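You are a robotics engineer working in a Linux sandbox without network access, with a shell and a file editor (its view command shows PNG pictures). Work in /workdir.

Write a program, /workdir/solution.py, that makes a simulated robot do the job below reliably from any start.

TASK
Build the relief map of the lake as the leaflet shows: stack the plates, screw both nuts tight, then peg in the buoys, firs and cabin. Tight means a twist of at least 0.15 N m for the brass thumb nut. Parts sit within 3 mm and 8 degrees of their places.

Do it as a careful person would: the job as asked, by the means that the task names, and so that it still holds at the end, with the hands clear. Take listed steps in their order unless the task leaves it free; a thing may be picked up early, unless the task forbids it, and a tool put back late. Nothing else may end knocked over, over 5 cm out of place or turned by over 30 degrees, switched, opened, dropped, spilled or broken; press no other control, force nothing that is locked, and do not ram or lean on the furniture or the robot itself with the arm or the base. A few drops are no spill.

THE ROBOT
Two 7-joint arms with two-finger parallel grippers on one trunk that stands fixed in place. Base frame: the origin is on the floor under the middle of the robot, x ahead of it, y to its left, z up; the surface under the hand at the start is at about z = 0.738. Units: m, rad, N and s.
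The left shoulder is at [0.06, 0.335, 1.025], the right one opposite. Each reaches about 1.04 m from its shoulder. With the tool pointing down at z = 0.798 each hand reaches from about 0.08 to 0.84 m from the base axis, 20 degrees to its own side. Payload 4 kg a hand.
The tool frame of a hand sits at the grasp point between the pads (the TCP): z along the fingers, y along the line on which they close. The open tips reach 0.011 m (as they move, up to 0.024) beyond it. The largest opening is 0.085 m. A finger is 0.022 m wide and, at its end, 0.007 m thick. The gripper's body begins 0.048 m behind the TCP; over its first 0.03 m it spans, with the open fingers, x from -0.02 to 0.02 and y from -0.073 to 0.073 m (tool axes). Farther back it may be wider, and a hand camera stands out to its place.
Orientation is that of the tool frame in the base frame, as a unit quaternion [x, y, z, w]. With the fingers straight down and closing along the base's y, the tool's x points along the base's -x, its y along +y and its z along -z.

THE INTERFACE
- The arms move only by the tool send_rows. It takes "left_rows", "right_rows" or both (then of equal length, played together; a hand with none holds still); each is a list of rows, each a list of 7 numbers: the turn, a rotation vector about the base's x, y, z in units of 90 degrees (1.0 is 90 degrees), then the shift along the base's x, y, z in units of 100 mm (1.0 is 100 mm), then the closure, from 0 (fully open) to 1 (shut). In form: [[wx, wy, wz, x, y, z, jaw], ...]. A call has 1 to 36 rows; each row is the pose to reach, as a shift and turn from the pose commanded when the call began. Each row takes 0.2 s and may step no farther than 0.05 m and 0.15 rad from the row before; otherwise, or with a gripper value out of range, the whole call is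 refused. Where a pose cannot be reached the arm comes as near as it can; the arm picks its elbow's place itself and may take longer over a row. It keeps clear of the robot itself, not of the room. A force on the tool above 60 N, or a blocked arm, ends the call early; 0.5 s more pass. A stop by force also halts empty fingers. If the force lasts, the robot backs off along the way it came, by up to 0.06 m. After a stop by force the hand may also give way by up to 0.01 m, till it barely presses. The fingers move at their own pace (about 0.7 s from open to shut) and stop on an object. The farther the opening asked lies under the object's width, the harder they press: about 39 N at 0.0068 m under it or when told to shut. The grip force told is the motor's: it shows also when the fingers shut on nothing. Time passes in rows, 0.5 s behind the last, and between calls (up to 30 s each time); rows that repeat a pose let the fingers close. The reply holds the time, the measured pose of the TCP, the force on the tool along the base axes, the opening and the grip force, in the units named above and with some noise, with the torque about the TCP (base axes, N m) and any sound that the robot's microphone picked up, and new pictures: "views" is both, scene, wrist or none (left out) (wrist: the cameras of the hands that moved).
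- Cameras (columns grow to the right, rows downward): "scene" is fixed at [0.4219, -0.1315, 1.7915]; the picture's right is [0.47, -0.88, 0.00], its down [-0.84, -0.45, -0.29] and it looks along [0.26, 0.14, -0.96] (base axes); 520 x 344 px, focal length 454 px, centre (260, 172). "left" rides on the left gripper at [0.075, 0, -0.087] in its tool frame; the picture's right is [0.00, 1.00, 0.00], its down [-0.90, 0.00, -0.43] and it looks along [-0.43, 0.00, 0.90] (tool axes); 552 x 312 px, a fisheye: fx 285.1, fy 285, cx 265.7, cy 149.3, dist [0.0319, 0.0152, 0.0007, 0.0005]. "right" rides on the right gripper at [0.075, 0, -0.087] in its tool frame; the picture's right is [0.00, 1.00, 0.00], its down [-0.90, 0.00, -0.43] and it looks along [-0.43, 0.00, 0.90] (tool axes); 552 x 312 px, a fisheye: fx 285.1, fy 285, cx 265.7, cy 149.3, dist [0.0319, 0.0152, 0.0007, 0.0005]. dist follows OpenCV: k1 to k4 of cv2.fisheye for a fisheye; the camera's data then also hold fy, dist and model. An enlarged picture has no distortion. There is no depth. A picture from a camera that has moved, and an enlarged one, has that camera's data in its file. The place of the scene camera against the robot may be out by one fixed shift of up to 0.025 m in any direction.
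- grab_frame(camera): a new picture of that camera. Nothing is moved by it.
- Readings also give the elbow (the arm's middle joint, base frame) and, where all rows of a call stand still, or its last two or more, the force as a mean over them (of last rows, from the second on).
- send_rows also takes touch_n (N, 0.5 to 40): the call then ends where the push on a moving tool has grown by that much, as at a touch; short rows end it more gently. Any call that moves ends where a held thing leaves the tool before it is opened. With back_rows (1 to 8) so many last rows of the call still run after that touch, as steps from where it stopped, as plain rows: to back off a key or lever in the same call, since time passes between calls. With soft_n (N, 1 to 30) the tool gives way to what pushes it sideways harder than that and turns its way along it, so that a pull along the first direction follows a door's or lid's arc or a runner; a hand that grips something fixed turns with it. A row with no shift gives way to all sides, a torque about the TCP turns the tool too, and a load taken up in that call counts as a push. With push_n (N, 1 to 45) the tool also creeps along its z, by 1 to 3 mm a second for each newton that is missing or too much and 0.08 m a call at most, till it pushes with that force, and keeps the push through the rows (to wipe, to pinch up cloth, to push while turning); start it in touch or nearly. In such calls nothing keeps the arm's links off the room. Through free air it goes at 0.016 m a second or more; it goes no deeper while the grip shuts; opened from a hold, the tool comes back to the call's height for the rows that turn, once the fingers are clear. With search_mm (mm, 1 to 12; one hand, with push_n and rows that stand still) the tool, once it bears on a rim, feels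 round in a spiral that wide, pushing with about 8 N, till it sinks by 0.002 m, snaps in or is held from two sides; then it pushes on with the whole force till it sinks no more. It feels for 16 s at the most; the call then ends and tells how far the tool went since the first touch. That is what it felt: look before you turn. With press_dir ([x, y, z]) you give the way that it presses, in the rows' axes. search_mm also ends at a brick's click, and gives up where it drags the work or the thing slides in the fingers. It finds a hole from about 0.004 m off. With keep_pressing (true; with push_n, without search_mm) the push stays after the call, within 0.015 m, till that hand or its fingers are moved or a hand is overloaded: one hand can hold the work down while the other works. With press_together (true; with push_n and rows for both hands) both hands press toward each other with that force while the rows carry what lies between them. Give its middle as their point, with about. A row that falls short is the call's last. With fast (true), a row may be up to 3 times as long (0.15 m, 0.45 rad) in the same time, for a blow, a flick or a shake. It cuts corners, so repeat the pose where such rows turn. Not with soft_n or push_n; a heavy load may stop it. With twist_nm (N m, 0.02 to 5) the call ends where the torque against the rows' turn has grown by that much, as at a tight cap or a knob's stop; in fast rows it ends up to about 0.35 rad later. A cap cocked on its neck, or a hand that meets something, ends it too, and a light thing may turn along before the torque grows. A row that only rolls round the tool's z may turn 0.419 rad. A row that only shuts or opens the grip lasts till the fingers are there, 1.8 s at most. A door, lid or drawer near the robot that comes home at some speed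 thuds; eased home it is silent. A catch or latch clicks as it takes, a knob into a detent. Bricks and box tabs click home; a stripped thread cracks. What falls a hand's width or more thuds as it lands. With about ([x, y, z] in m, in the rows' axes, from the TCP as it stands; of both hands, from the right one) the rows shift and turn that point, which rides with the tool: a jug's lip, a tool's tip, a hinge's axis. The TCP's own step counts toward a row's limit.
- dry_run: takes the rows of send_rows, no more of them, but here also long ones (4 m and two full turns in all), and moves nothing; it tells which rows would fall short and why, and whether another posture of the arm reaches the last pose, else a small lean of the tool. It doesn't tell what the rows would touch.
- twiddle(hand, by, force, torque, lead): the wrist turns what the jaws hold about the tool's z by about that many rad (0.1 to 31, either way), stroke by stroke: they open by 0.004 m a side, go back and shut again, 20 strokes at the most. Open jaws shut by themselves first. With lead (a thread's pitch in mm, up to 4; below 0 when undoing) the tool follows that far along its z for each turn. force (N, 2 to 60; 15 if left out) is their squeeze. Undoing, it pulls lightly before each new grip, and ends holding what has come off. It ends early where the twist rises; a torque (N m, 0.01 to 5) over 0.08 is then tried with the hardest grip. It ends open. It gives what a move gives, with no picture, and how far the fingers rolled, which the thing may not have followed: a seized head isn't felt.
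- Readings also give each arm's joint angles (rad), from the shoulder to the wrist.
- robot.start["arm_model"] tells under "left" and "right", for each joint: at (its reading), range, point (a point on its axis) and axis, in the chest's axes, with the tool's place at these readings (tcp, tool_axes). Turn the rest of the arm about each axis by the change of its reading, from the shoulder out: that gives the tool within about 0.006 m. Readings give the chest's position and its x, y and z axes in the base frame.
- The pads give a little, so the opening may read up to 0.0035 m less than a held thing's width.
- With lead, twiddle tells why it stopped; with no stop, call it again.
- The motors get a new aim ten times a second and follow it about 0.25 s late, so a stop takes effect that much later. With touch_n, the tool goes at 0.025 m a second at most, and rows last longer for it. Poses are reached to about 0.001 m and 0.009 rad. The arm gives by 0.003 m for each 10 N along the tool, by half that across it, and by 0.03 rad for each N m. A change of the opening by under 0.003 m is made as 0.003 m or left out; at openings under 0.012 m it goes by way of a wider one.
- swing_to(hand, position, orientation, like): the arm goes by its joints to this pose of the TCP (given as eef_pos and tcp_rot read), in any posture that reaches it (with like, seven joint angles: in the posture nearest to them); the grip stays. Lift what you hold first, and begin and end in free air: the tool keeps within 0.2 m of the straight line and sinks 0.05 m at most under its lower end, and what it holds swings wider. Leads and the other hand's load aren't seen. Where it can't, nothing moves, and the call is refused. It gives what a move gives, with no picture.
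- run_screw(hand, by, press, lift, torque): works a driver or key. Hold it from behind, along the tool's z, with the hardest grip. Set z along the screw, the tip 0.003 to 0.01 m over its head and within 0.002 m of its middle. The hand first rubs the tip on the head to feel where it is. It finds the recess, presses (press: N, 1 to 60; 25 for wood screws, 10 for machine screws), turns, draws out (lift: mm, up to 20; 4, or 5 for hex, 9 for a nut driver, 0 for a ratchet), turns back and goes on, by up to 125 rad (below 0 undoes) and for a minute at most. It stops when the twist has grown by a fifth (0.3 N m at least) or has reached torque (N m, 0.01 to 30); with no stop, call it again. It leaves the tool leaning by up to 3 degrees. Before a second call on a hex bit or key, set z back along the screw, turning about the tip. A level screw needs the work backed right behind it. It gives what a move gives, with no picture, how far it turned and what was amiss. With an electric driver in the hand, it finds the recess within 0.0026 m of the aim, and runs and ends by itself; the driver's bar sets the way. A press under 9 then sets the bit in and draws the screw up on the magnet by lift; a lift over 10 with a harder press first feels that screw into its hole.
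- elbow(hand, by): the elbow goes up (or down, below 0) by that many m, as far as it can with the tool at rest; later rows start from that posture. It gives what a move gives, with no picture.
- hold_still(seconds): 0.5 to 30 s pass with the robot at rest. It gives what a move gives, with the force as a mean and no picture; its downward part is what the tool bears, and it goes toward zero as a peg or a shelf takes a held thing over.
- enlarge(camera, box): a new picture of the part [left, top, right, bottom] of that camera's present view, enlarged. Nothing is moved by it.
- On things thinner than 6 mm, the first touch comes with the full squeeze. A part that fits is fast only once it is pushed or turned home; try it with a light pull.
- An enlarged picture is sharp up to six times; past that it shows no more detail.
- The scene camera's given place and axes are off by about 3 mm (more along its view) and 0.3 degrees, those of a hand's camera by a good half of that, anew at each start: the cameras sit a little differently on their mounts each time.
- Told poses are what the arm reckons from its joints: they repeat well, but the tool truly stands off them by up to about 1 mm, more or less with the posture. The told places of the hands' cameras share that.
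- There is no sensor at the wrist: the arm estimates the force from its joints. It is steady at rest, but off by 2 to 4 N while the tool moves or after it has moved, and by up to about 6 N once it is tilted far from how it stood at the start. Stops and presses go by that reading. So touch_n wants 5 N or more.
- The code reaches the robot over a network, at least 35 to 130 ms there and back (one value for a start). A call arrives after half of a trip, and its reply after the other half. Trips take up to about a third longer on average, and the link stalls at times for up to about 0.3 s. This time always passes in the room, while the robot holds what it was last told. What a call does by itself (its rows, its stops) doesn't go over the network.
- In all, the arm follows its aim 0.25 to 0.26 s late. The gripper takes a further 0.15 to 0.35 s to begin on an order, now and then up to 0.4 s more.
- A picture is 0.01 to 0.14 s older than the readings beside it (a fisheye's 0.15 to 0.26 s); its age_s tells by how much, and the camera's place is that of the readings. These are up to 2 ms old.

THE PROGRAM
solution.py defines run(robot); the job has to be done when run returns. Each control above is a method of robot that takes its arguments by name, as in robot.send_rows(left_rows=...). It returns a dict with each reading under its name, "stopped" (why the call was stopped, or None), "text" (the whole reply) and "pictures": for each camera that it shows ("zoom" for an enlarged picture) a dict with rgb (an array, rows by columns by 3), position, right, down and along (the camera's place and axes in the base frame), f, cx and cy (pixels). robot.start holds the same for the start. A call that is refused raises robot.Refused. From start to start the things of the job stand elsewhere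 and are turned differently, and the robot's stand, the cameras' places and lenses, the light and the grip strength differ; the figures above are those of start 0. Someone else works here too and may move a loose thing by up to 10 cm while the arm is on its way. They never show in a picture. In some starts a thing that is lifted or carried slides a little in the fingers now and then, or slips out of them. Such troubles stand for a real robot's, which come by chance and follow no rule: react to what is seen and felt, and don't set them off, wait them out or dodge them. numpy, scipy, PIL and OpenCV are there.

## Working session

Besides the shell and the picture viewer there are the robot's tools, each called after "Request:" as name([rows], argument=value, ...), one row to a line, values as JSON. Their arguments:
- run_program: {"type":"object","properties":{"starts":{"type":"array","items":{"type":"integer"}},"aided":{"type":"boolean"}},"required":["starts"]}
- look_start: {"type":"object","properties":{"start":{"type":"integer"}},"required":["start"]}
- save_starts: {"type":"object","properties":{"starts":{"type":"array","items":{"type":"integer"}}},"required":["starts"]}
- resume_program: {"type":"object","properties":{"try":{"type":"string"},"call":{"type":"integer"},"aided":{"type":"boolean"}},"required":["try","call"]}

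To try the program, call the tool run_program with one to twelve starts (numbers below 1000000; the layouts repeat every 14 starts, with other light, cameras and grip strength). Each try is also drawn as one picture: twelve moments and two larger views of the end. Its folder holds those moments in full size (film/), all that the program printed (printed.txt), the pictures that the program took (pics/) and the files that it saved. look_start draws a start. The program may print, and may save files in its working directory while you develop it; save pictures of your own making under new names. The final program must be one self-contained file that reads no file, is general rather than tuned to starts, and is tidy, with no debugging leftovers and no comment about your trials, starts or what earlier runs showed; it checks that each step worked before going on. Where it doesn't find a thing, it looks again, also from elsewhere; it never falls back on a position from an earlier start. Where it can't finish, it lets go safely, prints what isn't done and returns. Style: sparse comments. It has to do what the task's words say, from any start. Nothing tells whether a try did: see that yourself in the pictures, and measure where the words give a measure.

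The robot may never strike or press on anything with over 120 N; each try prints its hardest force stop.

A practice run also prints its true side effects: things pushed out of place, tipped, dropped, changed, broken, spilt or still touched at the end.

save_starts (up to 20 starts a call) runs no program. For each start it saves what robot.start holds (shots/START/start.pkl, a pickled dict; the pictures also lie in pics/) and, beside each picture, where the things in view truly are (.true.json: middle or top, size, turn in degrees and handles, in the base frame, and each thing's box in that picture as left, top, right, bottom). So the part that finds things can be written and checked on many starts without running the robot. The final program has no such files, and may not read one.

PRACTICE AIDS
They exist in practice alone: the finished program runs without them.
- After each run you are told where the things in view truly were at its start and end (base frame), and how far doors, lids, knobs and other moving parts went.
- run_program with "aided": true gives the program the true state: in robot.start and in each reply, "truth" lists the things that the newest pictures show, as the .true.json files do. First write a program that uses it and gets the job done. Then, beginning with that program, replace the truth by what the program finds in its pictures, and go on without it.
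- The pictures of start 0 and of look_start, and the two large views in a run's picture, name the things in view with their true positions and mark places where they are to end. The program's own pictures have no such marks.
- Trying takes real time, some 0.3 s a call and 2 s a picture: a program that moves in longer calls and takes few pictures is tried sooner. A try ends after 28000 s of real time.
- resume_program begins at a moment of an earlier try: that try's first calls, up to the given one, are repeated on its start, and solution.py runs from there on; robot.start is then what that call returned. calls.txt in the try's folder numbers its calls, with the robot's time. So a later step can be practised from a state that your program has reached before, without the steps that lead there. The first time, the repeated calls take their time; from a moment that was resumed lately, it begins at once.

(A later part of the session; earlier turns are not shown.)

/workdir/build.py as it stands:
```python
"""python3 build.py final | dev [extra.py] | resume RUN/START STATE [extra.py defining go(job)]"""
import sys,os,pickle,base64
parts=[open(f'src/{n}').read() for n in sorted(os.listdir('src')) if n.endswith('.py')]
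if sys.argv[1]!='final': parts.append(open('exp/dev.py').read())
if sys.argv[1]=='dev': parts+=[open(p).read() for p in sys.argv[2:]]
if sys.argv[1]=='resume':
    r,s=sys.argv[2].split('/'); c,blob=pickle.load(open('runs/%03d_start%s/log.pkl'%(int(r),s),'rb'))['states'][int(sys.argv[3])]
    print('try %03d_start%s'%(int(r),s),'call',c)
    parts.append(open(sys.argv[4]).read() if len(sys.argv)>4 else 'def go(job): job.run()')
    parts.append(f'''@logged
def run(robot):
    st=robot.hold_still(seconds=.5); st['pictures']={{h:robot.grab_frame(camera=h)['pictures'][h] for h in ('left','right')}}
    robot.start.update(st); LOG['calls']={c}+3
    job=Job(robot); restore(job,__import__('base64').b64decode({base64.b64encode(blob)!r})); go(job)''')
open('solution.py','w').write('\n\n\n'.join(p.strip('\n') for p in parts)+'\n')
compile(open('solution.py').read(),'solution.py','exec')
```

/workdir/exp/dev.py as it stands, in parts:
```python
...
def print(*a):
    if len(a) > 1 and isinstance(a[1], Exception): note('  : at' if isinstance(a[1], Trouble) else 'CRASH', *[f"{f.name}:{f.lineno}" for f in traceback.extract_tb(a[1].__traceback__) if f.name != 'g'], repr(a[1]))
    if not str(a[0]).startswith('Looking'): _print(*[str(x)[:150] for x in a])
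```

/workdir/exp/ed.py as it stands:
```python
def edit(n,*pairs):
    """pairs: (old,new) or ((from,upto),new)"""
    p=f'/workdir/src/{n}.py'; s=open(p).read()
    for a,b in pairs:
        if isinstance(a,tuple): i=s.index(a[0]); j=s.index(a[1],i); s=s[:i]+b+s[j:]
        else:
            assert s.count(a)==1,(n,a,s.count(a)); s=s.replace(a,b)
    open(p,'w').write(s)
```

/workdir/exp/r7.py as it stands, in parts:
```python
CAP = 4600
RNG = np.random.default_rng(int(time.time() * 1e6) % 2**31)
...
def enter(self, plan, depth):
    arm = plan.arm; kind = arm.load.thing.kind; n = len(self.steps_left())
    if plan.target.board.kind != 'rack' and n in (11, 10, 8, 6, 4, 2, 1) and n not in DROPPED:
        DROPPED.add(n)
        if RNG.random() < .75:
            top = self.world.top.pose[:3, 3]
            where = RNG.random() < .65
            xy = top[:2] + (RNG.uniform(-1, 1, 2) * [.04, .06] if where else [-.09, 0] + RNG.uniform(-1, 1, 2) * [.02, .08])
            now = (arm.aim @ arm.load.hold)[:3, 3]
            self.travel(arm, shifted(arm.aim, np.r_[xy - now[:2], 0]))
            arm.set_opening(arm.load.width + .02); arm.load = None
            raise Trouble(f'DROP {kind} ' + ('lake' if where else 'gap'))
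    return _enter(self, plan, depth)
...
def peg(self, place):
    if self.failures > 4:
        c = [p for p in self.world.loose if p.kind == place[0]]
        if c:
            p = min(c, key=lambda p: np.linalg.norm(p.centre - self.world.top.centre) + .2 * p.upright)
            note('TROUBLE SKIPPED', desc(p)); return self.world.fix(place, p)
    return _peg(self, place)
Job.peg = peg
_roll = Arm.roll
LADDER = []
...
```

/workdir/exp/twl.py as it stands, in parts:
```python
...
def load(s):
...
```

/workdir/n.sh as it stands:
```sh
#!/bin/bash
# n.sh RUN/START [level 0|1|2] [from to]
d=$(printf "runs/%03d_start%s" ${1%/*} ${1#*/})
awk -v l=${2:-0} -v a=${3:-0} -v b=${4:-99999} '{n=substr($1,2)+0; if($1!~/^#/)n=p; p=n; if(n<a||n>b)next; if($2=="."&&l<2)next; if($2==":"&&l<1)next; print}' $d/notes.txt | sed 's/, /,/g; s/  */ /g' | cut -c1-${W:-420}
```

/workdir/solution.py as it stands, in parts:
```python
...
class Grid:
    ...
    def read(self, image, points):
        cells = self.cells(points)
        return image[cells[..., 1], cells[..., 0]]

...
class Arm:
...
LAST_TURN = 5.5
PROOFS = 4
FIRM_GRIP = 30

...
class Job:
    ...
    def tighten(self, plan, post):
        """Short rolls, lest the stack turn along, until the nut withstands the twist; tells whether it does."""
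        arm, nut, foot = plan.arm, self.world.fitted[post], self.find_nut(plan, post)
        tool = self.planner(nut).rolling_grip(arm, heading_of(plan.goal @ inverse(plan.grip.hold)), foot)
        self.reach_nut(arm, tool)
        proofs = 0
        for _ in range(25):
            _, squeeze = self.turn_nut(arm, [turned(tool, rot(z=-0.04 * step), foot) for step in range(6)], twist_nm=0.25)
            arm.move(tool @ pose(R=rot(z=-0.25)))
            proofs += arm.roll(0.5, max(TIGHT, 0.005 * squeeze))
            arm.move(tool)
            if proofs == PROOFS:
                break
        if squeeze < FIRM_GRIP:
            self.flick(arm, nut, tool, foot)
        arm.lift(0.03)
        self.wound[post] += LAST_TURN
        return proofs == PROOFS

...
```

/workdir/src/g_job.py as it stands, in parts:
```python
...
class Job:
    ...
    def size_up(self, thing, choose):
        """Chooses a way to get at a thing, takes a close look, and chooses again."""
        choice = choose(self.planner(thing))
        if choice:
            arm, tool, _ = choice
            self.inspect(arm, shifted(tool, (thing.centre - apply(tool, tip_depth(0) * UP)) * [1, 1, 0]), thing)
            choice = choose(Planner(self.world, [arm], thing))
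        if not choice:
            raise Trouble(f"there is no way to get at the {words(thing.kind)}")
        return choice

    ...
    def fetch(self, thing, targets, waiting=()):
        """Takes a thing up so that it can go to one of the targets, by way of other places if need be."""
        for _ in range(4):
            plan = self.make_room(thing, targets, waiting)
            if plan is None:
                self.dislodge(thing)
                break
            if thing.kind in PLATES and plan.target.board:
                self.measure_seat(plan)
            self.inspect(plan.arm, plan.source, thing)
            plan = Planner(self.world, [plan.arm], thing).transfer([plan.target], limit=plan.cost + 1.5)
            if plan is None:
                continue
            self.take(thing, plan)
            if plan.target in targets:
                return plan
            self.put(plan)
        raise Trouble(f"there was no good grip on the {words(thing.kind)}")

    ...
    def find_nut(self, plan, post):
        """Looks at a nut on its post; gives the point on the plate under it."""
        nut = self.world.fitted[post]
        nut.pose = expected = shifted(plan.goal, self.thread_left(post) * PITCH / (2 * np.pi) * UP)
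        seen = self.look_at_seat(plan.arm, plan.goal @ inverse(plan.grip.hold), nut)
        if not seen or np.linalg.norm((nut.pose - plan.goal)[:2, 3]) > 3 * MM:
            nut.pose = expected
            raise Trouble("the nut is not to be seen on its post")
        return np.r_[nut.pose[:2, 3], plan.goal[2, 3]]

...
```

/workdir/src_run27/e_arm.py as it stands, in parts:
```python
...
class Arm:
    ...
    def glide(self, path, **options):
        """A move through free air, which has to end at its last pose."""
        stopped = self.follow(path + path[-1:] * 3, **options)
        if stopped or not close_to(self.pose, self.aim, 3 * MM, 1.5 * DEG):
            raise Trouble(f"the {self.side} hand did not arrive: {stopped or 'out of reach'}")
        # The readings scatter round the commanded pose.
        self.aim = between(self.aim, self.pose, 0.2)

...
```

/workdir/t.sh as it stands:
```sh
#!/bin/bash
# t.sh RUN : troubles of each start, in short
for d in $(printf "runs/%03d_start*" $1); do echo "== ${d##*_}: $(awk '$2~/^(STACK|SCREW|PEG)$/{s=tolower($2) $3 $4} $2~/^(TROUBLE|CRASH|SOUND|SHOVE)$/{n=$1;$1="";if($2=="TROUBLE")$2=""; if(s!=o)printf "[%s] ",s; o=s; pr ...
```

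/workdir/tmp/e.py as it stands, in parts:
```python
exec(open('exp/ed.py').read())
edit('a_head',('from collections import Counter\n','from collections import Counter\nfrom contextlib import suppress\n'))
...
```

```bash
cd /workdir && grep -E " X |TROUBLE|CRASH" runs/033_start56/notes.txt | cut -c1-200; tail -1 runs/033_start56/notes.txt | cut -c1-300
```

```text
#684 X {'twist_nm': 0.25} lean 12 0.2 [(-92, [0.792, -0.067]), -90]
#692 X {'twist_nm': 0.25} lean 12 0.2 [(-128, [0.792, -0.067]), -90]
#700 X {'twist_nm': 0.25} lean 12 0.2 [(-165, [0.792, -0.067]), -90]
#708 X {'twist_nm': 0.25} lean 12 0.2 [(154, [0.792, -0.068]), -90]
#716 X {'twist_nm': 0.25} lean 12 0.2 [(112, [0.792, -0.068]), -90]
#724 X {'twist_nm': 0.25} lean 12 0.2 [(71, [0.792, -0.068]), -90]
#732 X {'twist_nm': 0.25} lean 12 0.2 [(32, [0.792, -0.068]), -90]
#740 X {'twist_nm': 0.25} lean 12 0.16 [(2, [0.792, -0.068]), -90]
#748 X {'twist_nm': 0.25} lean 12 0.2 [(-9, [0.792, -0.068]), -90]
#756 X {'twist_nm': 0.25} lean 12 0.04 [(-9, [0.792, -0.068]), -90]
#764 X {'twist_nm': 0.25} lean 12 0.2 [(-11, [0.792, -0.068]), -90]
#772 X {'twist_nm': 0.25} lean 12 0.2 [(-11, [0.792, -0.068]), -90]
#780 X {'twist_nm': 0.25} lean 12 0.2 [(-11, [0.792, -0.068]), -90]
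#788 X {'twist_nm': 0.25} lean 12 0.11 [(-12, [0.792, -0.068]), -90]
#797 X {'pace': 3, 'fast': True} lean 12 0.58 [(-13, [0.791, -0.068]), -90]
#802 X {'pace': 3, 'fast': True} lean 12 0.58 [(-13, [0.791, -0.068]), -90]
#807 X {'pace': 3, 'fast': True} lean 12 0.58 [(-13, [0.791, -0.068]), -90]
#812 X {'pace': 3, 'fast': True} lean 12 0.58 [(-14, [0.791, -0.068]), -91]
#817 X {'pace': 3, 'fast': True} lean 12 0.58 [(-14, [0.791, -0.068]), -91]
#822 X done
#822 X done
```

```bash
cd /workdir && python3 - <<'EOF'
exec(open('exp/ed.py').read())
edit('g_job',('PROOFS = 4','PROOFS = 5'),('FIRM_GRIP = 30','FIRM_GRIP = 33'),('''        for _ in range(25):
            _, squeeze''','''        for _ in range(35):
            _, squeeze'''))
s=open('exp/r7.py').read()
s=s[:s.index('_roll = Arm.roll')].replace('RNG.random() < .75','RNG.random() < (.6 if n in (11, 1) else .35)').replace('self.failures > 4','self.failures > 7').replace('RNG.random() < .65','RNG.random() < .6').replace('CAP = 4600','CAP = 5200')
open('exp/r13.py','w').write(s)
EOF
python3 build.py dev exp/r13.py && python3 -m pyflakes solution.py 2>/dev/null | head -5
```

```text
(no output)
```

Request:
run_program(starts=[74,75,76,77,78,79,80,81,82,83])

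```text
start 74: the program ran to its end; ended at 3080 s after 1537 calls; force stops 0; side effects: relief cabin9 on the floor; picture: runs/034_start74/film.png
truly, at the start (base frame, m): purple contour plate middle [0.734, 0.444, 0.753], turned -84.0 degrees; blue contour plate middle [0.473, -0.063, 0.753], turned -126.0 degrees; teal contour plate middle [0.505, 0.508, 0.753], turned -44.0 degrees; green contour plate middle [0.732, -0.077, 0.753], turned -81.0 degrees; red buoy peg middle [0.754, 0.373, 0.774], turned -109.0 degrees; red buoy peg middle [0.794, 0.394, 0.774], turned -23.0 degrees; yellow buoy peg middle [0.463, 0.453, 0.774], turned -94.0 degrees; yellow buoy peg middle [0.485, 0.139, 0.766], turned -176.0 degrees; white buoy peg middle [0.431, 0.079, 0.766], turned -151.0 degrees; white buoy peg middle [0.535, 0.418, 0.774], turned -172.0 degrees; little fir middle [0.458, -0.103, 0.776], turned -32.0 degrees; little fir middle [0.766, 0.074, 0.768], turned -93.0 degrees; little fir middle [0.655, -0.215, 0.768], turned -158.0 degrees; little cabin middle [0.425, 0.236, 0.763], turned 149.0 degrees; brass thumb nut middle [0.823, -0.227, 0.756], turned 133.0 degrees; brass thumb nut middle [0.754, -0.225, 0.756], turned 91.0 degrees
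truly, at the end (base frame, m): purple contour plate middle [0.723, 0.218, 0.767], turned -86.0 degrees; blue contour plate middle [0.723, 0.217, 0.775], turned -86.0 degrees; teal contour plate middle [0.723, 0.218, 0.783], turned -85.0 degrees; green contour plate middle [0.723, 0.218, 0.791], turned -86.0 degrees; red buoy peg middle [0.714, 0.255, 0.789], turned -132.0 degrees; red buoy peg middle [0.761, 0.187, 0.797], turned -42.0 degrees; yellow buoy peg middle [0.721, 0.162, 0.789], turned -46.0 degrees; yellow buoy peg middle [0.76, 0.257, 0.797], turned -129.0 degrees; white buoy peg middle [0.701, 0.162, 0.797], turned -131.0 degrees; white buoy peg middle [0.731, 0.234, 0.781], turned -165.0 degrees; little fir middle [0.787, 0.169, 0.807], turned 19.0 degrees; little fir middle [0.693, 0.306, 0.807], turned -30.0 degrees; little fir middle [0.775, 0.309, 0.807], turned -109.0 degrees; little cabin middle [0.998, -0.803, 0.018], turned -109.0 degrees; brass thumb nut middle [0.785, 0.137, 0.802], turned 159.0 degrees; brass thumb nut middle [0.662, 0.298, 0.802], turned -115.0 degrees
Not done: pegging a cabin into the green plate

start 75: the program ran to its end; ended at 3883 s after 1594 calls; force stops 0; side effects: none; picture: runs/034_start75/film.png
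truly, at the start (base frame, m): purple contour plate middle [0.75, 0.365, 0.736], turned -93.0 degrees; blue contour plate middle [0.527, -0.169, 0.736], turned -63.0 degrees; teal contour plate middle [0.527, 0.376, 0.736], turned 90.0 degrees; green contour plate middle [0.723, -0.135, 0.736], turned -92.0 degrees; red buoy peg middle [0.539, 0.226, 0.749], turned -149.0 degrees; red buoy peg middle [0.648, 0.356, 0.749], turned 106.0 degrees; yellow buoy peg middle [0.493, -0.139, 0.757], turned 57.0 degrees; yellow buoy peg middle [0.795, -0.062, 0.757], turned -50.0 degrees; white buoy peg middle [0.834, -0.067, 0.749], turned -160.0 degrees; white buoy peg middle [0.727, -0.035, 0.757], turned -7.0 degrees; little fir middle [0.64, 0.463, 0.751], turned 128.0 degrees; little fir middle [0.511, -0.218, 0.759], turned -15.0 degrees; little fir middle [0.711, 0.372, 0.759], turned 137.0 degrees; little cabin middle [0.72, 0.31, 0.753], turned -123.0 degrees; brass thumb nut middle [0.758, -0.3, 0.739], turned 140.0 degrees; brass thumb nut middle [0.558, -0.327, 0.739], turned -85.0 degrees
truly, at the end (base frame, m): purple contour plate middle [0.715, 0.088, 0.75], turned -89.0 degrees; blue contour plate middle [0.715, 0.088, 0.758], turned -90.0 degrees; teal contour plate middle [0.715, 0.089, 0.766], turned -90.0 degrees; green contour plate middle [0.716, 0.089, 0.774], turned -90.0 degrees; red buoy peg middle [0.75, 0.055, 0.78], turned -150.0 degrees; red buoy peg middle [0.709, 0.127, 0.772], turned 46.0 degrees; yellow buoy peg middle [0.709, 0.033, 0.772], turned 135.0 degrees; white buoy peg middle [0.689, 0.035, 0.78], turned -130.0 degrees; little fir middle [0.772, 0.177, 0.79], turned 98.0 degrees; little fir middle [0.691, 0.179, 0.79],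 turned 17.0 degrees; little fir middle [0.776, 0.037, 0.79], turned 95.0 degrees; little cabin middle [0.661, 0.006, 0.784], turned -90.0 degrees; brass thumb nut middle [0.771, 0.004, 0.785], turned -164.0 degrees; brass thumb nut middle [0.66, 0.173, 0.785], turned 89.0 degrees
The map is built.

start 76: the program ran to its end; ended at 2840 s after 1213 calls; force stops 0; side effects: none; picture: runs/034_start76/film.png
truly, at the start (base frame, m): purple contour plate middle [0.773, 0.389, 0.746], turned -87.0 degrees; blue contour plate middle [0.565, -0.111, 0.746], turned -89.0 degrees; teal contour plate middle [0.556, 0.382, 0.746], turned -87.0 degrees; green contour plate middle [0.735, -0.117, 0.746], turned -87.0 degrees; red buoy peg middle [0.601, 0.473, 0.767], turned 18.0 degrees; red buoy peg middle [0.766, 0.257, 0.759], turned -115.0 degrees; yellow buoy peg middle [0.393, 0.254, 0.759], turned 37.0 degrees; white buoy peg middle [0.709, -0.292, 0.759], turned -178.0 degrees; white buoy peg middle [0.662, 0.418, 0.759], turned 147.0 degrees; little fir middle [0.82, 0.033, 0.761], turned -69.0 degrees; little fir middle [0.455, -0.201, 0.749], turned 116.0 degrees; little fir middle [0.623, -0.244, 0.761], turned 88.0 degrees; little cabin middle [0.751, 0.47, 0.764], turned 166.0 degrees; brass thumb nut middle [0.845, -0.176, 0.749], turned 101.0 degrees; brass thumb nut middle [0.712, -0.334, 0.749], turned 112.0 degrees; peg board middle [0.548, 0.122, 0.749], turned -88.0 degrees
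truly, at the end (base frame, m): purple contour plate middle [0.712, 0.129, 0.76], turned -89.0 degrees; blue contour plate middle [0.71, 0.129, 0.768], turned -89.0 degrees; teal contour plate middle [0.71, 0.129, 0.776], turned -89.0 degrees; green contour plate middle [0.711, 0.129, 0.784], turned -89.0 degrees; red buoy peg middle [0.703, 0.167, 0.782], turned -53.0 degrees; red buoy peg middle [0.745, 0.096, 0.79], turned -39.0 degrees; yellow buoy peg middle [0.75, 0.166, 0.79], turned -117.0 degrees; yellow buoy peg middle [0.706, 0.074, 0.782], turned 98.0 degrees; white buoy peg middle [0.685, 0.074, 0.79], turned -115.0 degrees; white buoy peg middle [0.72, 0.144, 0.774], turned 147.0 degrees; little fir middle [0.772, 0.077, 0.8], turned -21.0 degrees; little fir middle [0.439, -0.067, 0.749], turned 16.0 degrees; little fir middle [0.766, 0.218, 0.8], turned -128.0 degrees; little cabin middle [0.42, 0.09, 0.756], turned 150.0 degrees; brass thumb nut middle [0.654, 0.212, 0.795], turned -133.0 degrees; brass thumb nut middle [0.768, 0.045, 0.795], turned -114.0 degrees
Not done: pegging a fir into the green plate, pegging a cabin into the green plate

start 77: the program ran to its end; ended at 3523 s after 1494 calls; force stops 0; side effects: none; picture: runs/034_start77/film.png
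truly, at the start (base frame, m): purple contour plate middle [0.763, 0.337, 0.735], turned -87.0 degrees; blue contour plate middle [0.569, -0.178, 0.735], turned -88.0 degrees; teal contour plate middle [0.597, 0.315, 0.735], turned -86.0 degrees; green contour plate middle [0.76, -0.185, 0.735], turned -87.0 degrees; red buoy peg middle [0.607, -0.159, 0.756], turned 41.0 degrees; red buoy peg middle [0.597, 0.3, 0.748], turned -143.0 degrees; yellow buoy peg middle [0.504, 0.166, 0.748], turned -7.0 degrees; yellow buoy peg middle [0.655, -0.053, 0.748], turned 89.0 degrees; white buoy peg middle [0.662, 0.084, 0.748], turned 34.0 degrees; white buoy peg middle [0.547, -0.119, 0.756], turned -15.0 degrees; little fir middle [0.821, 0.278, 0.758], turned -11.0 degrees; little fir middle [0.452, -0.133, 0.75], turned -1.0 degrees; little fir middle [0.419, 0.041, 0.75], turned -46.0 degrees; little cabin middle [0.509, 0.124, 0.744], turned -163.0 degrees; brass thumb nut middle [0.882, -0.229, 0.738], turned 104.0 degrees; brass thumb nut middle [0.62, -0.316, 0.738], turned -17.0 degrees
truly, at the end (base frame, m): purple contour plate middle [0.756, 0.079, 0.749], turned -88.0 degrees; blue contour plate middle [0.757, 0.079, 0.757], turned -88.0 degrees; teal contour plate middle [0.757, 0.078, 0.765], turned -88.0 degrees; green contour plate middle [0.756, 0.078, 0.773], turned -88.0 degrees; red buoy peg middle [0.749, 0.117, 0.771], turned 31.0 degrees; red buoy peg middle [0.793, 0.047, 0.779], turned 110.0 degrees; yellow buoy peg middle [0.753, 0.024, 0.771], turned 11.0 degrees; yellow buoy peg middle [0.795, 0.116, 0.779], turned -113.0 degrees; white buoy peg middle [0.765, 0.095, 0.763], turned 53.0 degrees; white buoy peg middle [0.732, 0.023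, 0.779], turned 35.0 degrees; little fir middle [0.818, 0.027, 0.789], turned -19.0 degrees; little fir middle [0.729, 0.168, 0.789], turned -93.0 degrees; little fir middle [0.811, 0.168, 0.789], turned -77.0 degrees; little cabin middle [0.704, -0.006, 0.783], turned 92.0 degrees; brass thumb nut middle [0.814, -0.004, 0.784], turned -147.0 degrees; brass thumb nut middle [0.698, 0.161, 0.784], turned 141.0 degrees
The map is built.

start 78: the program ran to its end; ended at 3258 s after 1405 calls; force stops 0; side effects: none; picture: runs/034_start78/film.png
truly, at the start (base frame, m): purple contour plate middle [0.761, 0.3, 0.739], turned -95.0 degrees; blue contour plate middle [0.558, -0.206, 0.739], turned 81.0 degrees; teal contour plate middle [0.499, 0.336, 0.739], turned -151.0 degrees; green contour plate middle [0.743, -0.207, 0.739], turned -88.0 degrees; red buoy peg middle [0.812, 0.284, 0.76], turned -107.0 degrees; red buoy peg middle [0.69, 0.175, 0.752], turned 9.0 degrees; yellow buoy peg middle [0.822, 0.227, 0.76], turned -146.0 degrees; yellow buoy peg middle [0.584, 0.189, 0.752], turned 55.0 degrees; white buoy peg middle [0.756, -0.207, 0.752], turned 125.0 degrees; white buoy peg middle [0.469, 0.195, 0.752], turned -18.0 degrees; little fir middle [0.594, -0.077, 0.754], turned -17.0 degrees; little fir middle [0.598, -0.19, 0.762], turned 120.0 degrees; little fir middle [0.666, 0.284, 0.754], turned -104.0 degrees; little cabin middle [0.398, -0.04, 0.749], turned 92.0 degrees; brass thumb nut middle [0.612, -0.344, 0.742], turned -110.0 degrees; brass thumb nut middle [0.686, -0.404, 0.742], turned -119.0 degrees
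truly, at the end (base frame, m): purple contour plate middle [0.718, 0.035, 0.753], turned -93.0 degrees; blue contour plate middle [0.718, 0.036, 0.761], turned -93.0 degrees; teal contour plate middle [0.718, 0.035, 0.769], turned -93.0 degrees; green contour plate middle [0.718, 0.035, 0.777], turned -93.0 degrees; red buoy peg middle [0.714, 0.075, 0.775], turned -173.0 degrees; red buoy peg middle [0.75, 0.0, 0.783], turned 22.0 degrees; yellow buoy peg middle [0.709, -0.018, 0.775], turned 178.0 degrees; yellow buoy peg middle [0.759, 0.069, 0.783], turned 66.0 degrees; white buoy peg middle [0.688, -0.017, 0.783], turned 129.0 degrees; white buoy peg middle [0.728, 0.05, 0.767], turned -24.0 degrees; little fir middle [0.775, -0.021, 0.793], turned 54.0 degrees; little fir middle [0.698, 0.126, 0.793], turned -104.0 degrees; little fir middle [0.78, 0.12, 0.793], turned -121.0 degrees; little cabin middle [0.659, -0.044, 0.788], turned 87.0 degrees; brass thumb nut middle [0.768, -0.053, 0.788], turned 132.0 degrees; brass thumb nut middle [0.668, 0.123, 0.788], turned 56.0 degrees
The map is built.

start 79: the program ran to its end; ended at 2808 s after 1306 calls; force stops 0; side effects: none; picture: runs/034_start79/film.png
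truly, at the start (base frame, m): purple contour plate middle [0.75, 0.392, 0.739], turned -88.0 degrees; blue contour plate middle [0.568, -0.187, 0.739], turned -103.0 degrees; teal contour plate middle [0.479, 0.311, 0.739], turned -169.0 degrees; green contour plate middle [0.76, -0.122, 0.739], turned -88.0 degrees; red buoy peg middle [0.577, -0.138, 0.76], turned -105.0 degrees; red buoy peg middle [0.634, 0.049, 0.752], turned 172.0 degrees; yellow buoy peg middle [0.445, 0.149, 0.752], turned -25.0 degrees; yellow buoy peg middle [0.695, 0.297, 0.76], turned 14.0 degrees; white buoy peg middle [0.609, -0.187, 0.76], turned -79.0 degrees; white buoy peg middle [0.519, 0.378, 0.76], turned 157.0 degrees; little fir middle [0.538, 0.307, 0.762], turned 120.0 degrees; little fir middle [0.498, 0.175, 0.754], turned 20.0 degrees; little fir middle [0.753, -0.086, 0.754], turned 46.0 degrees; little cabin middle [0.56, -0.038, 0.749], turned 174.0 degrees; brass thumb nut middle [0.814, -0.258, 0.742], turned 122.0 degrees; brass thumb nut middle [0.506, -0.348, 0.742], turned -33.0 degrees
truly, at the end (base frame, m): purple contour plate middle [0.734, 0.103, 0.753], turned -91.0 degrees; blue contour plate middle [0.733, 0.103, 0.761], turned -91.0 degrees; teal contour plate middle [0.733, 0.103, 0.769], turned -91.0 degrees; green contour plate middle [0.733, 0.103, 0.777], turned -91.0 degrees; red buoy peg middle [0.768, 0.068, 0.783], turned -121.0 degrees; red buoy peg middle [0.728, 0.141, 0.775], turned 105.0 degrees; yellow buoy peg middle [0.726, 0.048, 0.775], turned -12.0 degrees; yellow buoy peg middle [0.774, 0.138, 0.783], turned -33.0 degrees; white buoy peg middle [0.743, 0.119, 0.767], turned 12.0 degrees; white buoy peg middle [0.706, 0.049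, 0.783], turned -71.0 degrees; little fir middle [0.791, 0.19, 0.793], turned 104.0 degrees; little fir middle [0.71, 0.192, 0.793], turned 19.0 degrees; little fir middle [0.733, 0.127, 0.766], turned -49.0 degrees; little cabin middle [0.677, 0.021, 0.788], turned -91.0 degrees; brass thumb nut middle [0.787, 0.017, 0.788], turned -66.0 degrees; brass thumb nut middle [0.68, 0.189, 0.788], turned 159.0 degrees
The map is built.

start 80: the program ran to its end; ended at 3530 s after 1540 calls; force stops 0; side effects: none; picture: runs/034_start80/film.png
truly, at the start (base frame, m): purple contour plate middle [0.786, 0.292, 0.751], turned -88.0 degrees; blue contour plate middle [0.572, -0.25, 0.751], turned -93.0 degrees; teal contour plate middle [0.585, 0.283, 0.751], turned -116.0 degrees; green contour plate middle [0.787, -0.286, 0.751], turned -175.0 degrees; red buoy peg middle [0.795, 0.377, 0.772], turned -16.0 degrees; red buoy peg middle [0.851, 0.047, 0.764], turned 127.0 degrees; yellow buoy peg middle [0.685, 0.256, 0.764], turned -35.0 degrees; yellow buoy peg middle [0.616, 0.259, 0.772], turned 60.0 degrees; white buoy peg middle [0.65, -0.057, 0.764], turned -148.0 degrees; white buoy peg middle [0.46, 0.245, 0.764], turned -169.0 degrees; little fir middle [0.67, 0.303, 0.774], turned 90.0 degrees; little fir middle [0.604, -0.345, 0.774], turned 180.0 degrees; little fir middle [0.464, 0.101, 0.766], turned 156.0 degrees; little cabin middle [0.661, -0.192, 0.758], turned 170.0 degrees; brass thumb nut middle [0.689, -0.453, 0.754], turned 113.0 degrees; brass thumb nut middle [0.555, -0.396, 0.754], turned -102.0 degrees
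truly, at the end (base frame, m): purple contour plate middle [0.746, 0.029, 0.765], turned -93.0 degrees; blue contour plate middle [0.746, 0.03, 0.773], turned -93.0 degrees; teal contour plate middle [0.746, 0.03, 0.781], turned -93.0 degrees; green contour plate middle [0.746, 0.03, 0.789], turned -93.0 degrees; red buoy peg middle [0.742, 0.068, 0.787], turned -76.0 degrees; red buoy peg middle [0.779, -0.005, 0.795], turned -99.0 degrees; yellow buoy peg middle [0.788, 0.064, 0.795], turned -35.0 degrees; yellow buoy peg middle [0.737, -0.024, 0.787], turned 168.0 degrees; white buoy peg middle [0.717, -0.022, 0.795], turned -150.0 degrees; white buoy peg middle [0.756, 0.043, 0.779], turned -171.0 degrees; little fir middle [0.807, 0.115, 0.805], turned 69.0 degrees; little fir middle [0.727, 0.12, 0.805], turned -93.0 degrees; little fir middle [0.803, -0.027, 0.805], turned 77.0 degrees; little cabin middle [0.686, -0.05, 0.799], turned -93.0 degrees; brass thumb nut middle [0.797, -0.058, 0.8], turned -43.0 degrees; brass thumb nut middle [0.695, 0.117, 0.8], turned 63.0 degrees
The map is built.

start 81: the program ran to its end; ended at 3575 s after 1517 calls; force stops 0; side effects: none; picture: runs/034_start81/film.png
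truly, at the start (base frame, m): purple contour plate middle [0.741, 0.312, 0.739], turned -100.0 degrees; blue contour plate middle [0.571, -0.248, 0.739], turned -89.0 degrees; teal contour plate middle [0.492, 0.258, 0.739], turned -166.0 degrees; green contour plate middle [0.732, -0.241, 0.739], turned -90.0 degrees; red buoy peg middle [0.611, -0.122, 0.741], turned -1.0 degrees; red buoy peg middle [0.503, 0.096, 0.752], turned 152.0 degrees; yellow buoy peg middle [0.621, -0.103, 0.752], turned 102.0 degrees; yellow buoy peg middle [0.605, -0.28, 0.76], turned 56.0 degrees; white buoy peg middle [0.478, 0.054, 0.752], turned -4.0 degrees; white buoy peg middle [0.578, 0.314, 0.76], turned -63.0 degrees; little fir middle [0.69, 0.275, 0.762], turned -138.0 degrees; little fir middle [0.732, -0.26, 0.741], turned 127.0 degrees; little fir middle [0.716, -0.105, 0.754], turned -149.0 degrees; little cabin middle [0.561, 0.165, 0.748], turned -119.0 degrees; brass thumb nut middle [0.442, -0.324, 0.742], turned -14.0 degrees; brass thumb nut middle [0.743, -0.489, 0.742], turned -58.0 degrees
truly, at the end (base frame, m): purple contour plate middle [0.742, 0.021, 0.753], turned -90.0 degrees; blue contour plate middle [0.743, 0.021, 0.761], turned -90.0 degrees; teal contour plate middle [0.742, 0.021, 0.769], turned -90.0 degrees; green contour plate middle [0.742, 0.021, 0.777], turned -90.0 degrees; red buoy peg middle [0.777, -0.013, 0.783], turned 174.0 degrees; red buoy peg middle [0.737, 0.06, 0.775], turned 150.0 degrees; yellow buoy peg middle [0.782, 0.057, 0.783], turned 175.0 degrees; yellow buoy peg middle [0.737, -0.033, 0.775], turned 88.0 degrees; white buoy peg middle [0.751, 0.037, 0.767], turned -49.0 degrees; white buoy peg middle [0.716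, -0.033, 0.783], turned 44.0 degrees; little fir middle [0.493, 0.064, 0.741], turned -104.0 degrees; little fir middle [0.799, 0.108, 0.793], turned -125.0 degrees; little fir middle [0.802, -0.032, 0.793], turned 147.0 degrees; little cabin middle [0.561, 0.165, 0.748], turned -119.0 degrees; brass thumb nut middle [0.797, -0.064, 0.788], turned 71.0 degrees; brass thumb nut middle [0.687, 0.106, 0.788], turned 112.0 degrees
Not done: pegging a fir into the green plate, pegging a cabin into the green plate

start 82: the program ran to its end; ended at 2444 s after 1092 calls; force stops 0; side effects: none; picture: runs/034_start82/film.png
truly, at the start (base frame, m): purple contour plate middle [0.716, 0.424, 0.739], turned 8.0 degrees; blue contour plate middle [0.382, -0.028, 0.739], turned -89.0 degrees; teal contour plate middle [0.465, 0.474, 0.739], turned -77.0 degrees; green contour plate middle [0.75, -0.072, 0.739], turned -73.0 degrees; red buoy peg middle [0.47, 0.339, 0.752], turned -7.0 degrees; red buoy peg middle [0.613, 0.292, 0.752], turned 21.0 degrees; yellow buoy peg middle [0.639, 0.472, 0.76], turned 6.0 degrees; yellow buoy peg middle [0.717, -0.17, 0.76], turned 132.0 degrees; white buoy peg middle [0.651, 0.024, 0.752], turned 173.0 degrees; white buoy peg middle [0.69, 0.295, 0.752], turned -83.0 degrees; little fir middle [0.505, 0.381, 0.762], turned 96.0 degrees; little fir middle [0.748, -0.066, 0.754], turned 113.0 degrees; little fir middle [0.751, -0.105, 0.754], turned 105.0 degrees; little cabin middle [0.714, 0.384, 0.756], turned -39.0 degrees; brass thumb nut middle [0.704, -0.304, 0.742], turned 107.0 degrees; brass thumb nut middle [0.623, -0.015, 0.742], turned -166.0 degrees
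truly, at the end (base frame, m): purple contour plate middle [0.725, 0.168, 0.753], turned -90.0 degrees; blue contour plate middle [0.725, 0.167, 0.761], turned -90.0 degrees; teal contour plate middle [0.725, 0.168, 0.769], turned -90.0 degrees; green contour plate middle [0.725, 0.167, 0.777], turned -90.0 degrees; red buoy peg middle [0.719, 0.206, 0.775], turned -66.0 degrees; red buoy peg middle [0.76, 0.135, 0.783], turned -8.0 degrees; yellow buoy peg middle [0.764, 0.205, 0.783], turned -155.0 degrees; yellow buoy peg middle [0.72, 0.112, 0.775], turned -136.0 degrees; white buoy peg middle [0.734, 0.183, 0.767], turned -128.0 degrees; white buoy peg middle [0.698, 0.114, 0.783], turned -142.0 degrees; little fir middle [0.782, 0.255, 0.793], turned 98.0 degrees; little fir middle [0.701, 0.257, 0.793], turned 143.0 degrees; little fir middle [0.785, 0.114, 0.793], turned 165.0 degrees; little cabin middle [0.67, 0.084, 0.787], turned -90.0 degrees; brass thumb nut middle [0.78, 0.083, 0.788], turned -164.0 degrees; brass thumb nut middle [0.669, 0.252, 0.788], turned -31.0 degrees
The map is built.

start 83: the program ran to its end; ended at 2814 s after 1217 calls; force stops 0; side effects: none; picture: runs/034_start83/film.png
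truly, at the start (base frame, m): purple contour plate middle [0.767, 0.299, 0.744], turned -85.0 degrees; blue contour plate middle [0.462, -0.214, 0.744], turned -52.0 degrees; teal contour plate middle [0.44, 0.287, 0.744], turned 63.0 degrees; green contour plate middle [0.786, -0.246, 0.744], turned -79.0 degrees; red buoy peg middle [0.408, 0.312, 0.765], turned 145.0 degrees; red buoy peg middle [0.601, -0.154, 0.757], turned -119.0 degrees; yellow buoy peg middle [0.852, -0.04, 0.757], turned 141.0 degrees; yellow buoy peg middle [0.656, 0.177, 0.757], turned -112.0 degrees; white buoy peg middle [0.632, -0.225, 0.757], turned -24.0 degrees; white buoy peg middle [0.698, -0.104, 0.757], turned -89.0 degrees; little fir middle [0.454, 0.345, 0.767], turned 113.0 degrees; little fir middle [0.668, -0.168, 0.759], turned -61.0 degrees; little fir middle [0.511, 0.277, 0.767], turned 138.0 degrees; little cabin middle [0.382, 0.227, 0.761], turned -133.0 degrees; brass thumb nut middle [0.675, -0.453, 0.747], turned -68.0 degrees; brass thumb nut middle [0.663, -0.326, 0.747], turned 172.0 degrees
truly, at the end (base frame, m): purple contour plate middle [0.725, 0.037, 0.758], turned -90.0 degrees; blue contour plate middle [0.725, 0.037, 0.766], turned -90.0 degrees; teal contour plate middle [0.725, 0.037, 0.774], turned -90.0 degrees; green contour plate middle [0.725, 0.037, 0.782], turned -90.0 degrees; red buoy peg middle [0.759, 0.003, 0.788], turned 70.0 degrees; red buoy peg middle [0.719, 0.076, 0.78], turned -135.0 degrees; yellow buoy peg middle [0.719, -0.017, 0.78], turned -97.0 degrees; white buoy peg middle [0.698, -0.017, 0.788], turned -24.0 degrees; white buoy peg middle [0.734, 0.053, 0.772], turned -104.0 degrees; little fir middle [0.785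, -0.016, 0.798], turned 68.0 degrees; little fir middle [0.702, 0.126, 0.798], turned 152.0 degrees; little fir middle [0.783, 0.124, 0.798], turned 108.0 degrees; little cabin middle [0.67, -0.046, 0.792], turned -90.0 degrees; brass thumb nut middle [0.67, 0.121, 0.793], turned 100.0 degrees; brass thumb nut middle [0.78, -0.049, 0.793], turned 91.0 degrees
The map is built.
```

```bash
cd /workdir && ./t.sh 34 | sed 's/there was no good grip on/NG/g; s/there is no way to get at/NW/g; s/#[0-9]* SOUND {.heard.: .thud.}; //g; s/ buoy//g; s/nut is not to be seen on its post/NS/g; s/,([-0-9.,]*))\]/]/g; s/hand did not arrive: //g' | cut -c1-900
```

```text
== start74: [stackteal] #179 left arm was stopped: stopped in row 6 (left hand): held thi; [screw(-85,-55)] #287 nut has moved; [screw(85,55)] #475 left arm was stopped: stopped in row 6 (left hand): held thi; #514 DROP nut gap; [peg(cabin,green] #959 DROP cabin gap; #1021 no cabin is to be seen; #1083"; #1165 cabin part is not where it was; #1227 no cabin is to be seen; #1289"; #1351"; #1413"; #1475"; 
== start75: [screw(85,55)] #522 DROP nut lake; #559 NG nut; #594 nut has moved; #982 nut is not tight; 
== start76: [stackgreen] #149 SHOVE green@[735, -117, 740]; #149 NW green plate; [screw(-85,-55)] #246 left out of reach; [peg(red,teal] #772 DROP red lake; [peg(fir,green] #863 DROP fir lake; #901 NG fir; [peg(fir,green] #1063 DROP fir gap; #1102 NG fir; #1171 right out of reach; #1173 swing_to was refused: it found no way there; nothing moved; #1175 right out of reach; #1177 swing_to was refused: it found no way there; nothing moved; #1179 right out of reach; #1181 swing_to was refused: it found no way there; nothing moved; #1183 right out of reach; #1185 swing_to was refused: it found no way there; nothing moved;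 #1187 right out of reach; #1189 swing_to was refused: it found no way there; nothing moved; #1191 right out of reach; #1193 swing_to was refused: it found no way there; nothing moved; #1195 right out of reach; #1197 swing_to was refused: it found no way there; nothing moved; 
== start77: [peg(white,purple] #612 DROP white lake; [peg(yellow,blue] #704 DROP yellow lake; [peg(red,blue] #742 NG red; [peg(yellow,teal] #903 left stopped in row 4 (left hand): held; [peg(fir,green] #981 right stopped in row 10 (right hand): h; #1020 DROP fir lake; #1058 NG fir; [peg(fir,green] #1132"; [peg(fir,green] #1201 swing_to was refused: it found no way there; nothing moved; [peg(cabin,green] #1303 DROP cabin gap; #1325 SHOVE cabin@[667, 52, 739]tilt86; #1335 NG cabin; #1357 SHOVE cabin@[668, -40, 738]tilt86; #1367 NG cabin; #1405"; 
== start78: [screw(85,55)] #383 DROP nut lake; #423 NG nut; #496 NS; #571"; #597 nut part is not where it was; #623 SHOVE nut@[763, -32, 802]tilt140; #633 NG nut; #666 nut has moved; [peg(white,purple] #921 DROP white lake; #959 NG white; [peg(fir,green] #1186 DROP fir lake; #1229 NG fir; 
== start79: [stackpurple] #72 left out of reach; #75"; [stackteal] #182 left stopped in row 10 (left hand): hel; [peg(white,purple] #661 NG white; [peg(white,teal] #804 white has slipped; [peg(yellow,teal] #957 yellow does not go in; [peg(fir,green] #1028 DROP fir lake; #1052 SHOVE fir@[718, 114, 766]tilt90; #1052 NW fir; #1074 SHOVE fir@[718, 114, 766]tilt90; #1074 NW fir; #1096 SHOVE fir@[718, 113, 766]tilt90; #1096 NW fir; #1118 SHOVE fir@[718, 113, 766]tilt90; #1118 NW fir; #1140 SHOVE fir@[718, 113, 766]tilt90; #1140 NW fir; #1162 SHOVE fir@[718, 114, 766]tilt90; #1162 NW fir; #1184 SHOVE fir@[718, 114, 766]tilt90; #1184 NW fir; #1206 SKIPPED fir@[717, 114, 765]tilt90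; 
== start80: [stackgreen] #216 right out of reach; [screw(85,55)] #527 DROP nut gap; [peg(red,teal] #907 DROP red gap; #946 NG red; [peg(fir,green] #1079 DROP fir lake; [peg(yellow,blue] #1116 NG yellow; #1160 swing_to was refused: it found no way there; nothing moved; [peg(fir,green] #1231 NG fir; [peg(cabin,green] #1404 DROP cabin lake; #1442 NG cabin; 
== start81: [stackpurple] #62 left arm was stopped: stopped in row 6 (left hand): held thi; [screw(85,55)] #506 DROP nut lake; #544 NG nut; #578 nut has slipped; #664 nut does not go in; [peg(white,purple] #928 DROP white lake; #969 NG white; #1016"; [peg(white,teal] #1147 white has moved; #1173 right out of reach; #1185 white has slipped; [peg(fir,green] #1347 DROP fir gap; [peg(fir,green] #1466 right out of reach; #1468 swing_to was refused: it found no way there; nothing moved; #1470 right out of reach; #1472 swing_to was refused: it found no way there; nothing moved; #1474 right out of reach; #1476 swing_to was refused: it found no way there; nothing moved; #1478 right out of reach; #1480 swing_to was refused: it found no way there; nothing moved; #1482 right out of reach; #1484 swing_to was refused: it found no way there; nothing moved; #1486 right out of reach; #1488 swing_to was r
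== start82: [peg(yellow,blue] #663 DROP yellow gap; [peg(yellow,teal] #773 SHOVE yellow@[634, 192, 741]tilt90; #783 NG yellow; [peg(cabin,green] #966 DROP cabin lake; #1003 NG cabin; 
== start83: [screw(85,55)] #398 DROP nut gap; #441 NG nut; #488 left out of reach; #499 fingers missed nut; [peg(fir,green] #967 DROP fir lake; #998 fingers missed fir; #1037 NG fir; 
```

```bash
cd /workdir && W=330 ./n.sh 34/76 2 1160 1176 | grep -v -E " : fit|world|state" | sed 's/ F \[.*w / w /' | cut -c1-260; echo; W=330 ./n.sh 34/81 2 1455 1470 | grep -v -E " : fit|world|state" | sed 's/ F \[.*w / w /'| cut -c1-260; python3 -c "
import pickle;S=pickle.load(open('shots/0/start.pkl','rb'));m=S['arm_model']['right'];print(m.keys() if isinstance(m,dict) else 0);print([j['range'] for j in m['joints']])"
```

```text
#1160 . r rows11 t 2739.0 [491.1,-289.6,815.7] w 20.1 0.1 
#1160 plan fir@[510,-299,744] () = [right c2.6 g0.9 w16 h45 l30 -> green [680,218] h16 l30] 1s
#1161 . r rows5 t 2741.1 [491.5,-289.2,831.7] w 85.3 0.0 
#1162 . r rows27 t 2747.2 [528.7,-323.0,830.9] w 85.3 0.0 
#1162 . JOINTS [-0.0,0.6,0.4,2.1,1.8,-0.7,-0.9] [0.3,0.0,0.4,0.0,3.0,-1.2,-3.0]
#1164 . r rows8 t 2749.5 [485.9,-281.0,827.6] w 85.3 0.0 
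#1164 . JOINTS [0.0,0.5,0.3,2.3,1.6,-0.6,-0.7] [0.2,0.0,0.3,0.0,3.1,-1.0,-3.1]
#1165 refine_part fir@[510,-301,744] (,) = 0s
#1165 TAKE fir@[510,-301,744] [right c2.6 g0.9 w16 h45 l30 -> green [680,218] h16 l30]
#1166 . r rows7 t 2752.5 [507.6,-303.8,831.7] w 23.9 0.0 
#1166 . JOINTS [0.0,0.6,0.3,2.2,1.8,-0.6,-0.8] [0.2,0.0,0.3,0.0,3.1,-1.1,-3.1]
#1167 . r rows17 {'touch_n': 12} t 2756.5 [507.7,-303.8,777.9] w 23.9 0.1 
#1169 . r rows2 t 2758.3 [508.0,-303.8,777.5] w 16.1 28.2 
#1170 . r rows8 t 2760.6 [508.2,-303.7,849.8] w 16.1 28.6 
#1170 . JOINTS [0.0,0.5,0.3,2.2,1.8,-0.6,-0.9] [0.2,0.0,0.3,0.0,3.0,-1.1,-3.0]
#1171 . r rows23 t 2765.6 [680.6,169.4,865.2] w 16.1 28.7 
#1171 . JOINTS [1.2,1.4,1.6,0.9,1.7,-1.2,-3.1] [0.4,0.4,1.6,0.0,1.3,-2.0,-2.4]
#1171 TROUBLE the right hand did not arrive: out of reach
#1172 . r rows9 t 2766.8 [679.9,170.4,884.6] w 16.1 29.0 
#1172 . JOINTS [1.2,1.4,1.6,0.9,1.7,-1.2,-3.1] [0.4,0.3,1.6,0.1,1.4,-2.0,-2.5]
#1173 TROUBLE swing_to was refused: it found no way there; nothing moved
#1173 : at run:2088 peg:2226 peg:1945 put:1872 bring:1806 measure_seat:1799 look_twice:1619 travel:1571 swing:1067 call:2115 call:986 Trouble('swing_to was refused: it found no way there; nothing moved')
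#1173 RECOVER
#1174 . l rows2 t 2767.9 [470.1,459.7,1029.9] w 85.3 0.1 
#1175 . r rows20 t 2772.8 [442.3,-50.6,772.5] w 16.1 28.3 
#1175 . JOINTS [1.2,1.3,1.4,2.2,1.3,-1.7,-0.8] [0.8,0.6,1.4,0.0,-0.2,-1.2,-0.2]
#1175 TROUBLE the right hand did not arrive: out of reach
#1176 . r rows9 t 2775.2 [440.0,-52.3,866.8] w 16.1 28.7 
#1176 . JOINTS [1.2,1.1,1.6,2.1,1.6,-1.7,-0.9] [0.9,0.6,1.6,0.0,2.6,-2.2,-2.8]

#1455 . r rows8 t 3439.5 [779.9,131.1,856.5] w 84.7 0.1 
#1455 . JOINTS [0.3,1.3,-1.0,0.8,-1.9,-0.9,2.6] [-0.3,0.2,-1.0,-0.0,-2.0,-1.5,2.7]
#1456 PEG (fir,green,(-90,-24))
#1456 CLEAR_AWAY fir@[635,126,746]tilt105
#1456 plan fir@[635,126,746]tilt105 (,) = [right c8.1 g1.3 w16 h40 l24 -> table [529,-280] h70 l24] 8s
#1456 plan fir@[635,126,746]tilt105 (,) (cabin@[562,165,734]) = [right c8.1 g1.3 w16 h40 l24 -> table [496,-386] h-43 l24] 8s
#1457 . r rows13 t 3459.8 [657.4,113.5,843.6] w 84.7 0.2 
#1457 . JOINTS [0.4,1.1,-0.9,1.1,-1.8,-1.0,2.5] [-0.4,0.2,-0.9,-0.0,-2.2,-1.7,2.7]
#1459 . r rows8 t 3462.1 [619.0,157.6,823.5] w 84.7 0.1 
#1459 . JOINTS [0.5,1.1,-0.9,1.1,-1.8,-1.0,2.4] [-0.4,0.2,-0.9,-0.0,-2.3,-1.7,2.8]
#1460 refine_part fir@[636,127,748]tilt105 (,) = 1s
#1460 TAKE fir@[636,127,748]tilt105 [right c1.5 g0.7 w16 h36 l30 -> table [533,-287] h66 l30]
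#1461 . r rows11 t 3466.2 [638.2,128.6,828.0] w 23.5 0.0 
#1461 . JOINTS [0.3,1.1,-0.9,1.3,-1.8,-0.8,2.3] [-0.4,0.2,-0.9,-0.0,-1.9,-1.2,2.4]
#1462 . r rows19 {'touch_n': 12} t 3470.5 [638.3,128.8,765.5] w 23.5 0.0 
#1462 . JOINTS [0.3,1.2,-0.8,1.3,-1.7,-0.7,2.2] [-0.4,0.2,-0.8,-0.0,-1.8,-1.0,2.3]
#1464 . r rows2 t 3472.2 [638.4,128.9,765.6] w 16.0 21.4 
#1464 . JOINTS [0.3,1.2,-0.8,1.3,-1.7,-0.7,2.2] [-0.4,0.2,-0.8,-0.0,-1.8,-1.0,2.3]
#1465 . r rows8 t 3474.4 [638.9,128.7,827.4] w 16.0 21.7 
#1465 . JOINTS [0.3,1.1,-0.9,1.3,-1.8,-0.8,2.3] [-0.4,0.2,-0.9,-0.0,-1.9,-1.2,2.4]
#1466 . r rows20 t 3478.9 [550.2,-221.4,826.8] w 16.0 21.4 
#1466 . JOINTS [-0.7,1.7,-1.9,1.9,-1.5,-1.4,3.1] [-0.7,1.1,-1.9,-0.0,-0.5,-2.0,1.1]
#1466 TROUBLE the right hand did not arrive: out of reach
#1467 . r rows9 t 3481.2 [550.5,-221.0,927.2] w 16.0 21.8 
#1467 . JOINTS [-0.7,1.5,-2.0,1.8,-1.7,-1.5,3.1] [-0.7,1.1,-2.0,-0.0,-1.0,-2.2,1.4]
#1468 TROUBLE swing_to was refused: it found no way there; nothing moved
#1468 : at run:2088 peg:2226 peg:1942 handiest:1928 clear_away:1888 fetch:1791 put:1872 bring:1808 travel:1571 swing:1067 call:2115 call:986 Trouble('swing_to was refused: it found no way there; nothing moved')
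#1468 RECOVER
#1469 . l rows2 t 3482.3 [469.9,460.2,1030.2] w 85.3 0.0 
#1469 . JOINTS [-0.9,0.5,-0.9,1.5,0.4,1.4,-0.0] [-0.6,0.2,-0.9,-0.0,0.4,0.1,-0.3]
#1470 . r rows22 t 3487.7 [480.0,63.2,827.0] w 16.0 21.9 
#1470 . JOINTS [0.3,1.4,-1.5,1.7,-1.3,-1.7,1.2] [-0.7,0.6,-1.5,-0.0,-2.2,-2.2,2.9]
#1470 TROUBLE the right hand did not arrive: out of reach
dict_keys(['at', 'range', 'point', 'axis', 'slides', 'tcp', 'tool_axes'])Traceback (most recent call last):
  File "<string>", line 2, in <module>
    import pickle;S=pickle.load(open('shots/0/start.pkl','rb'));m=S['arm_model']['right'];print(m.keys() if isinstance(m,dict) else 0);print([j['range'] for j in m['joints']])
                                                                                                                                                                  ~^^^^^^^^^^
KeyError: 'joints'
```

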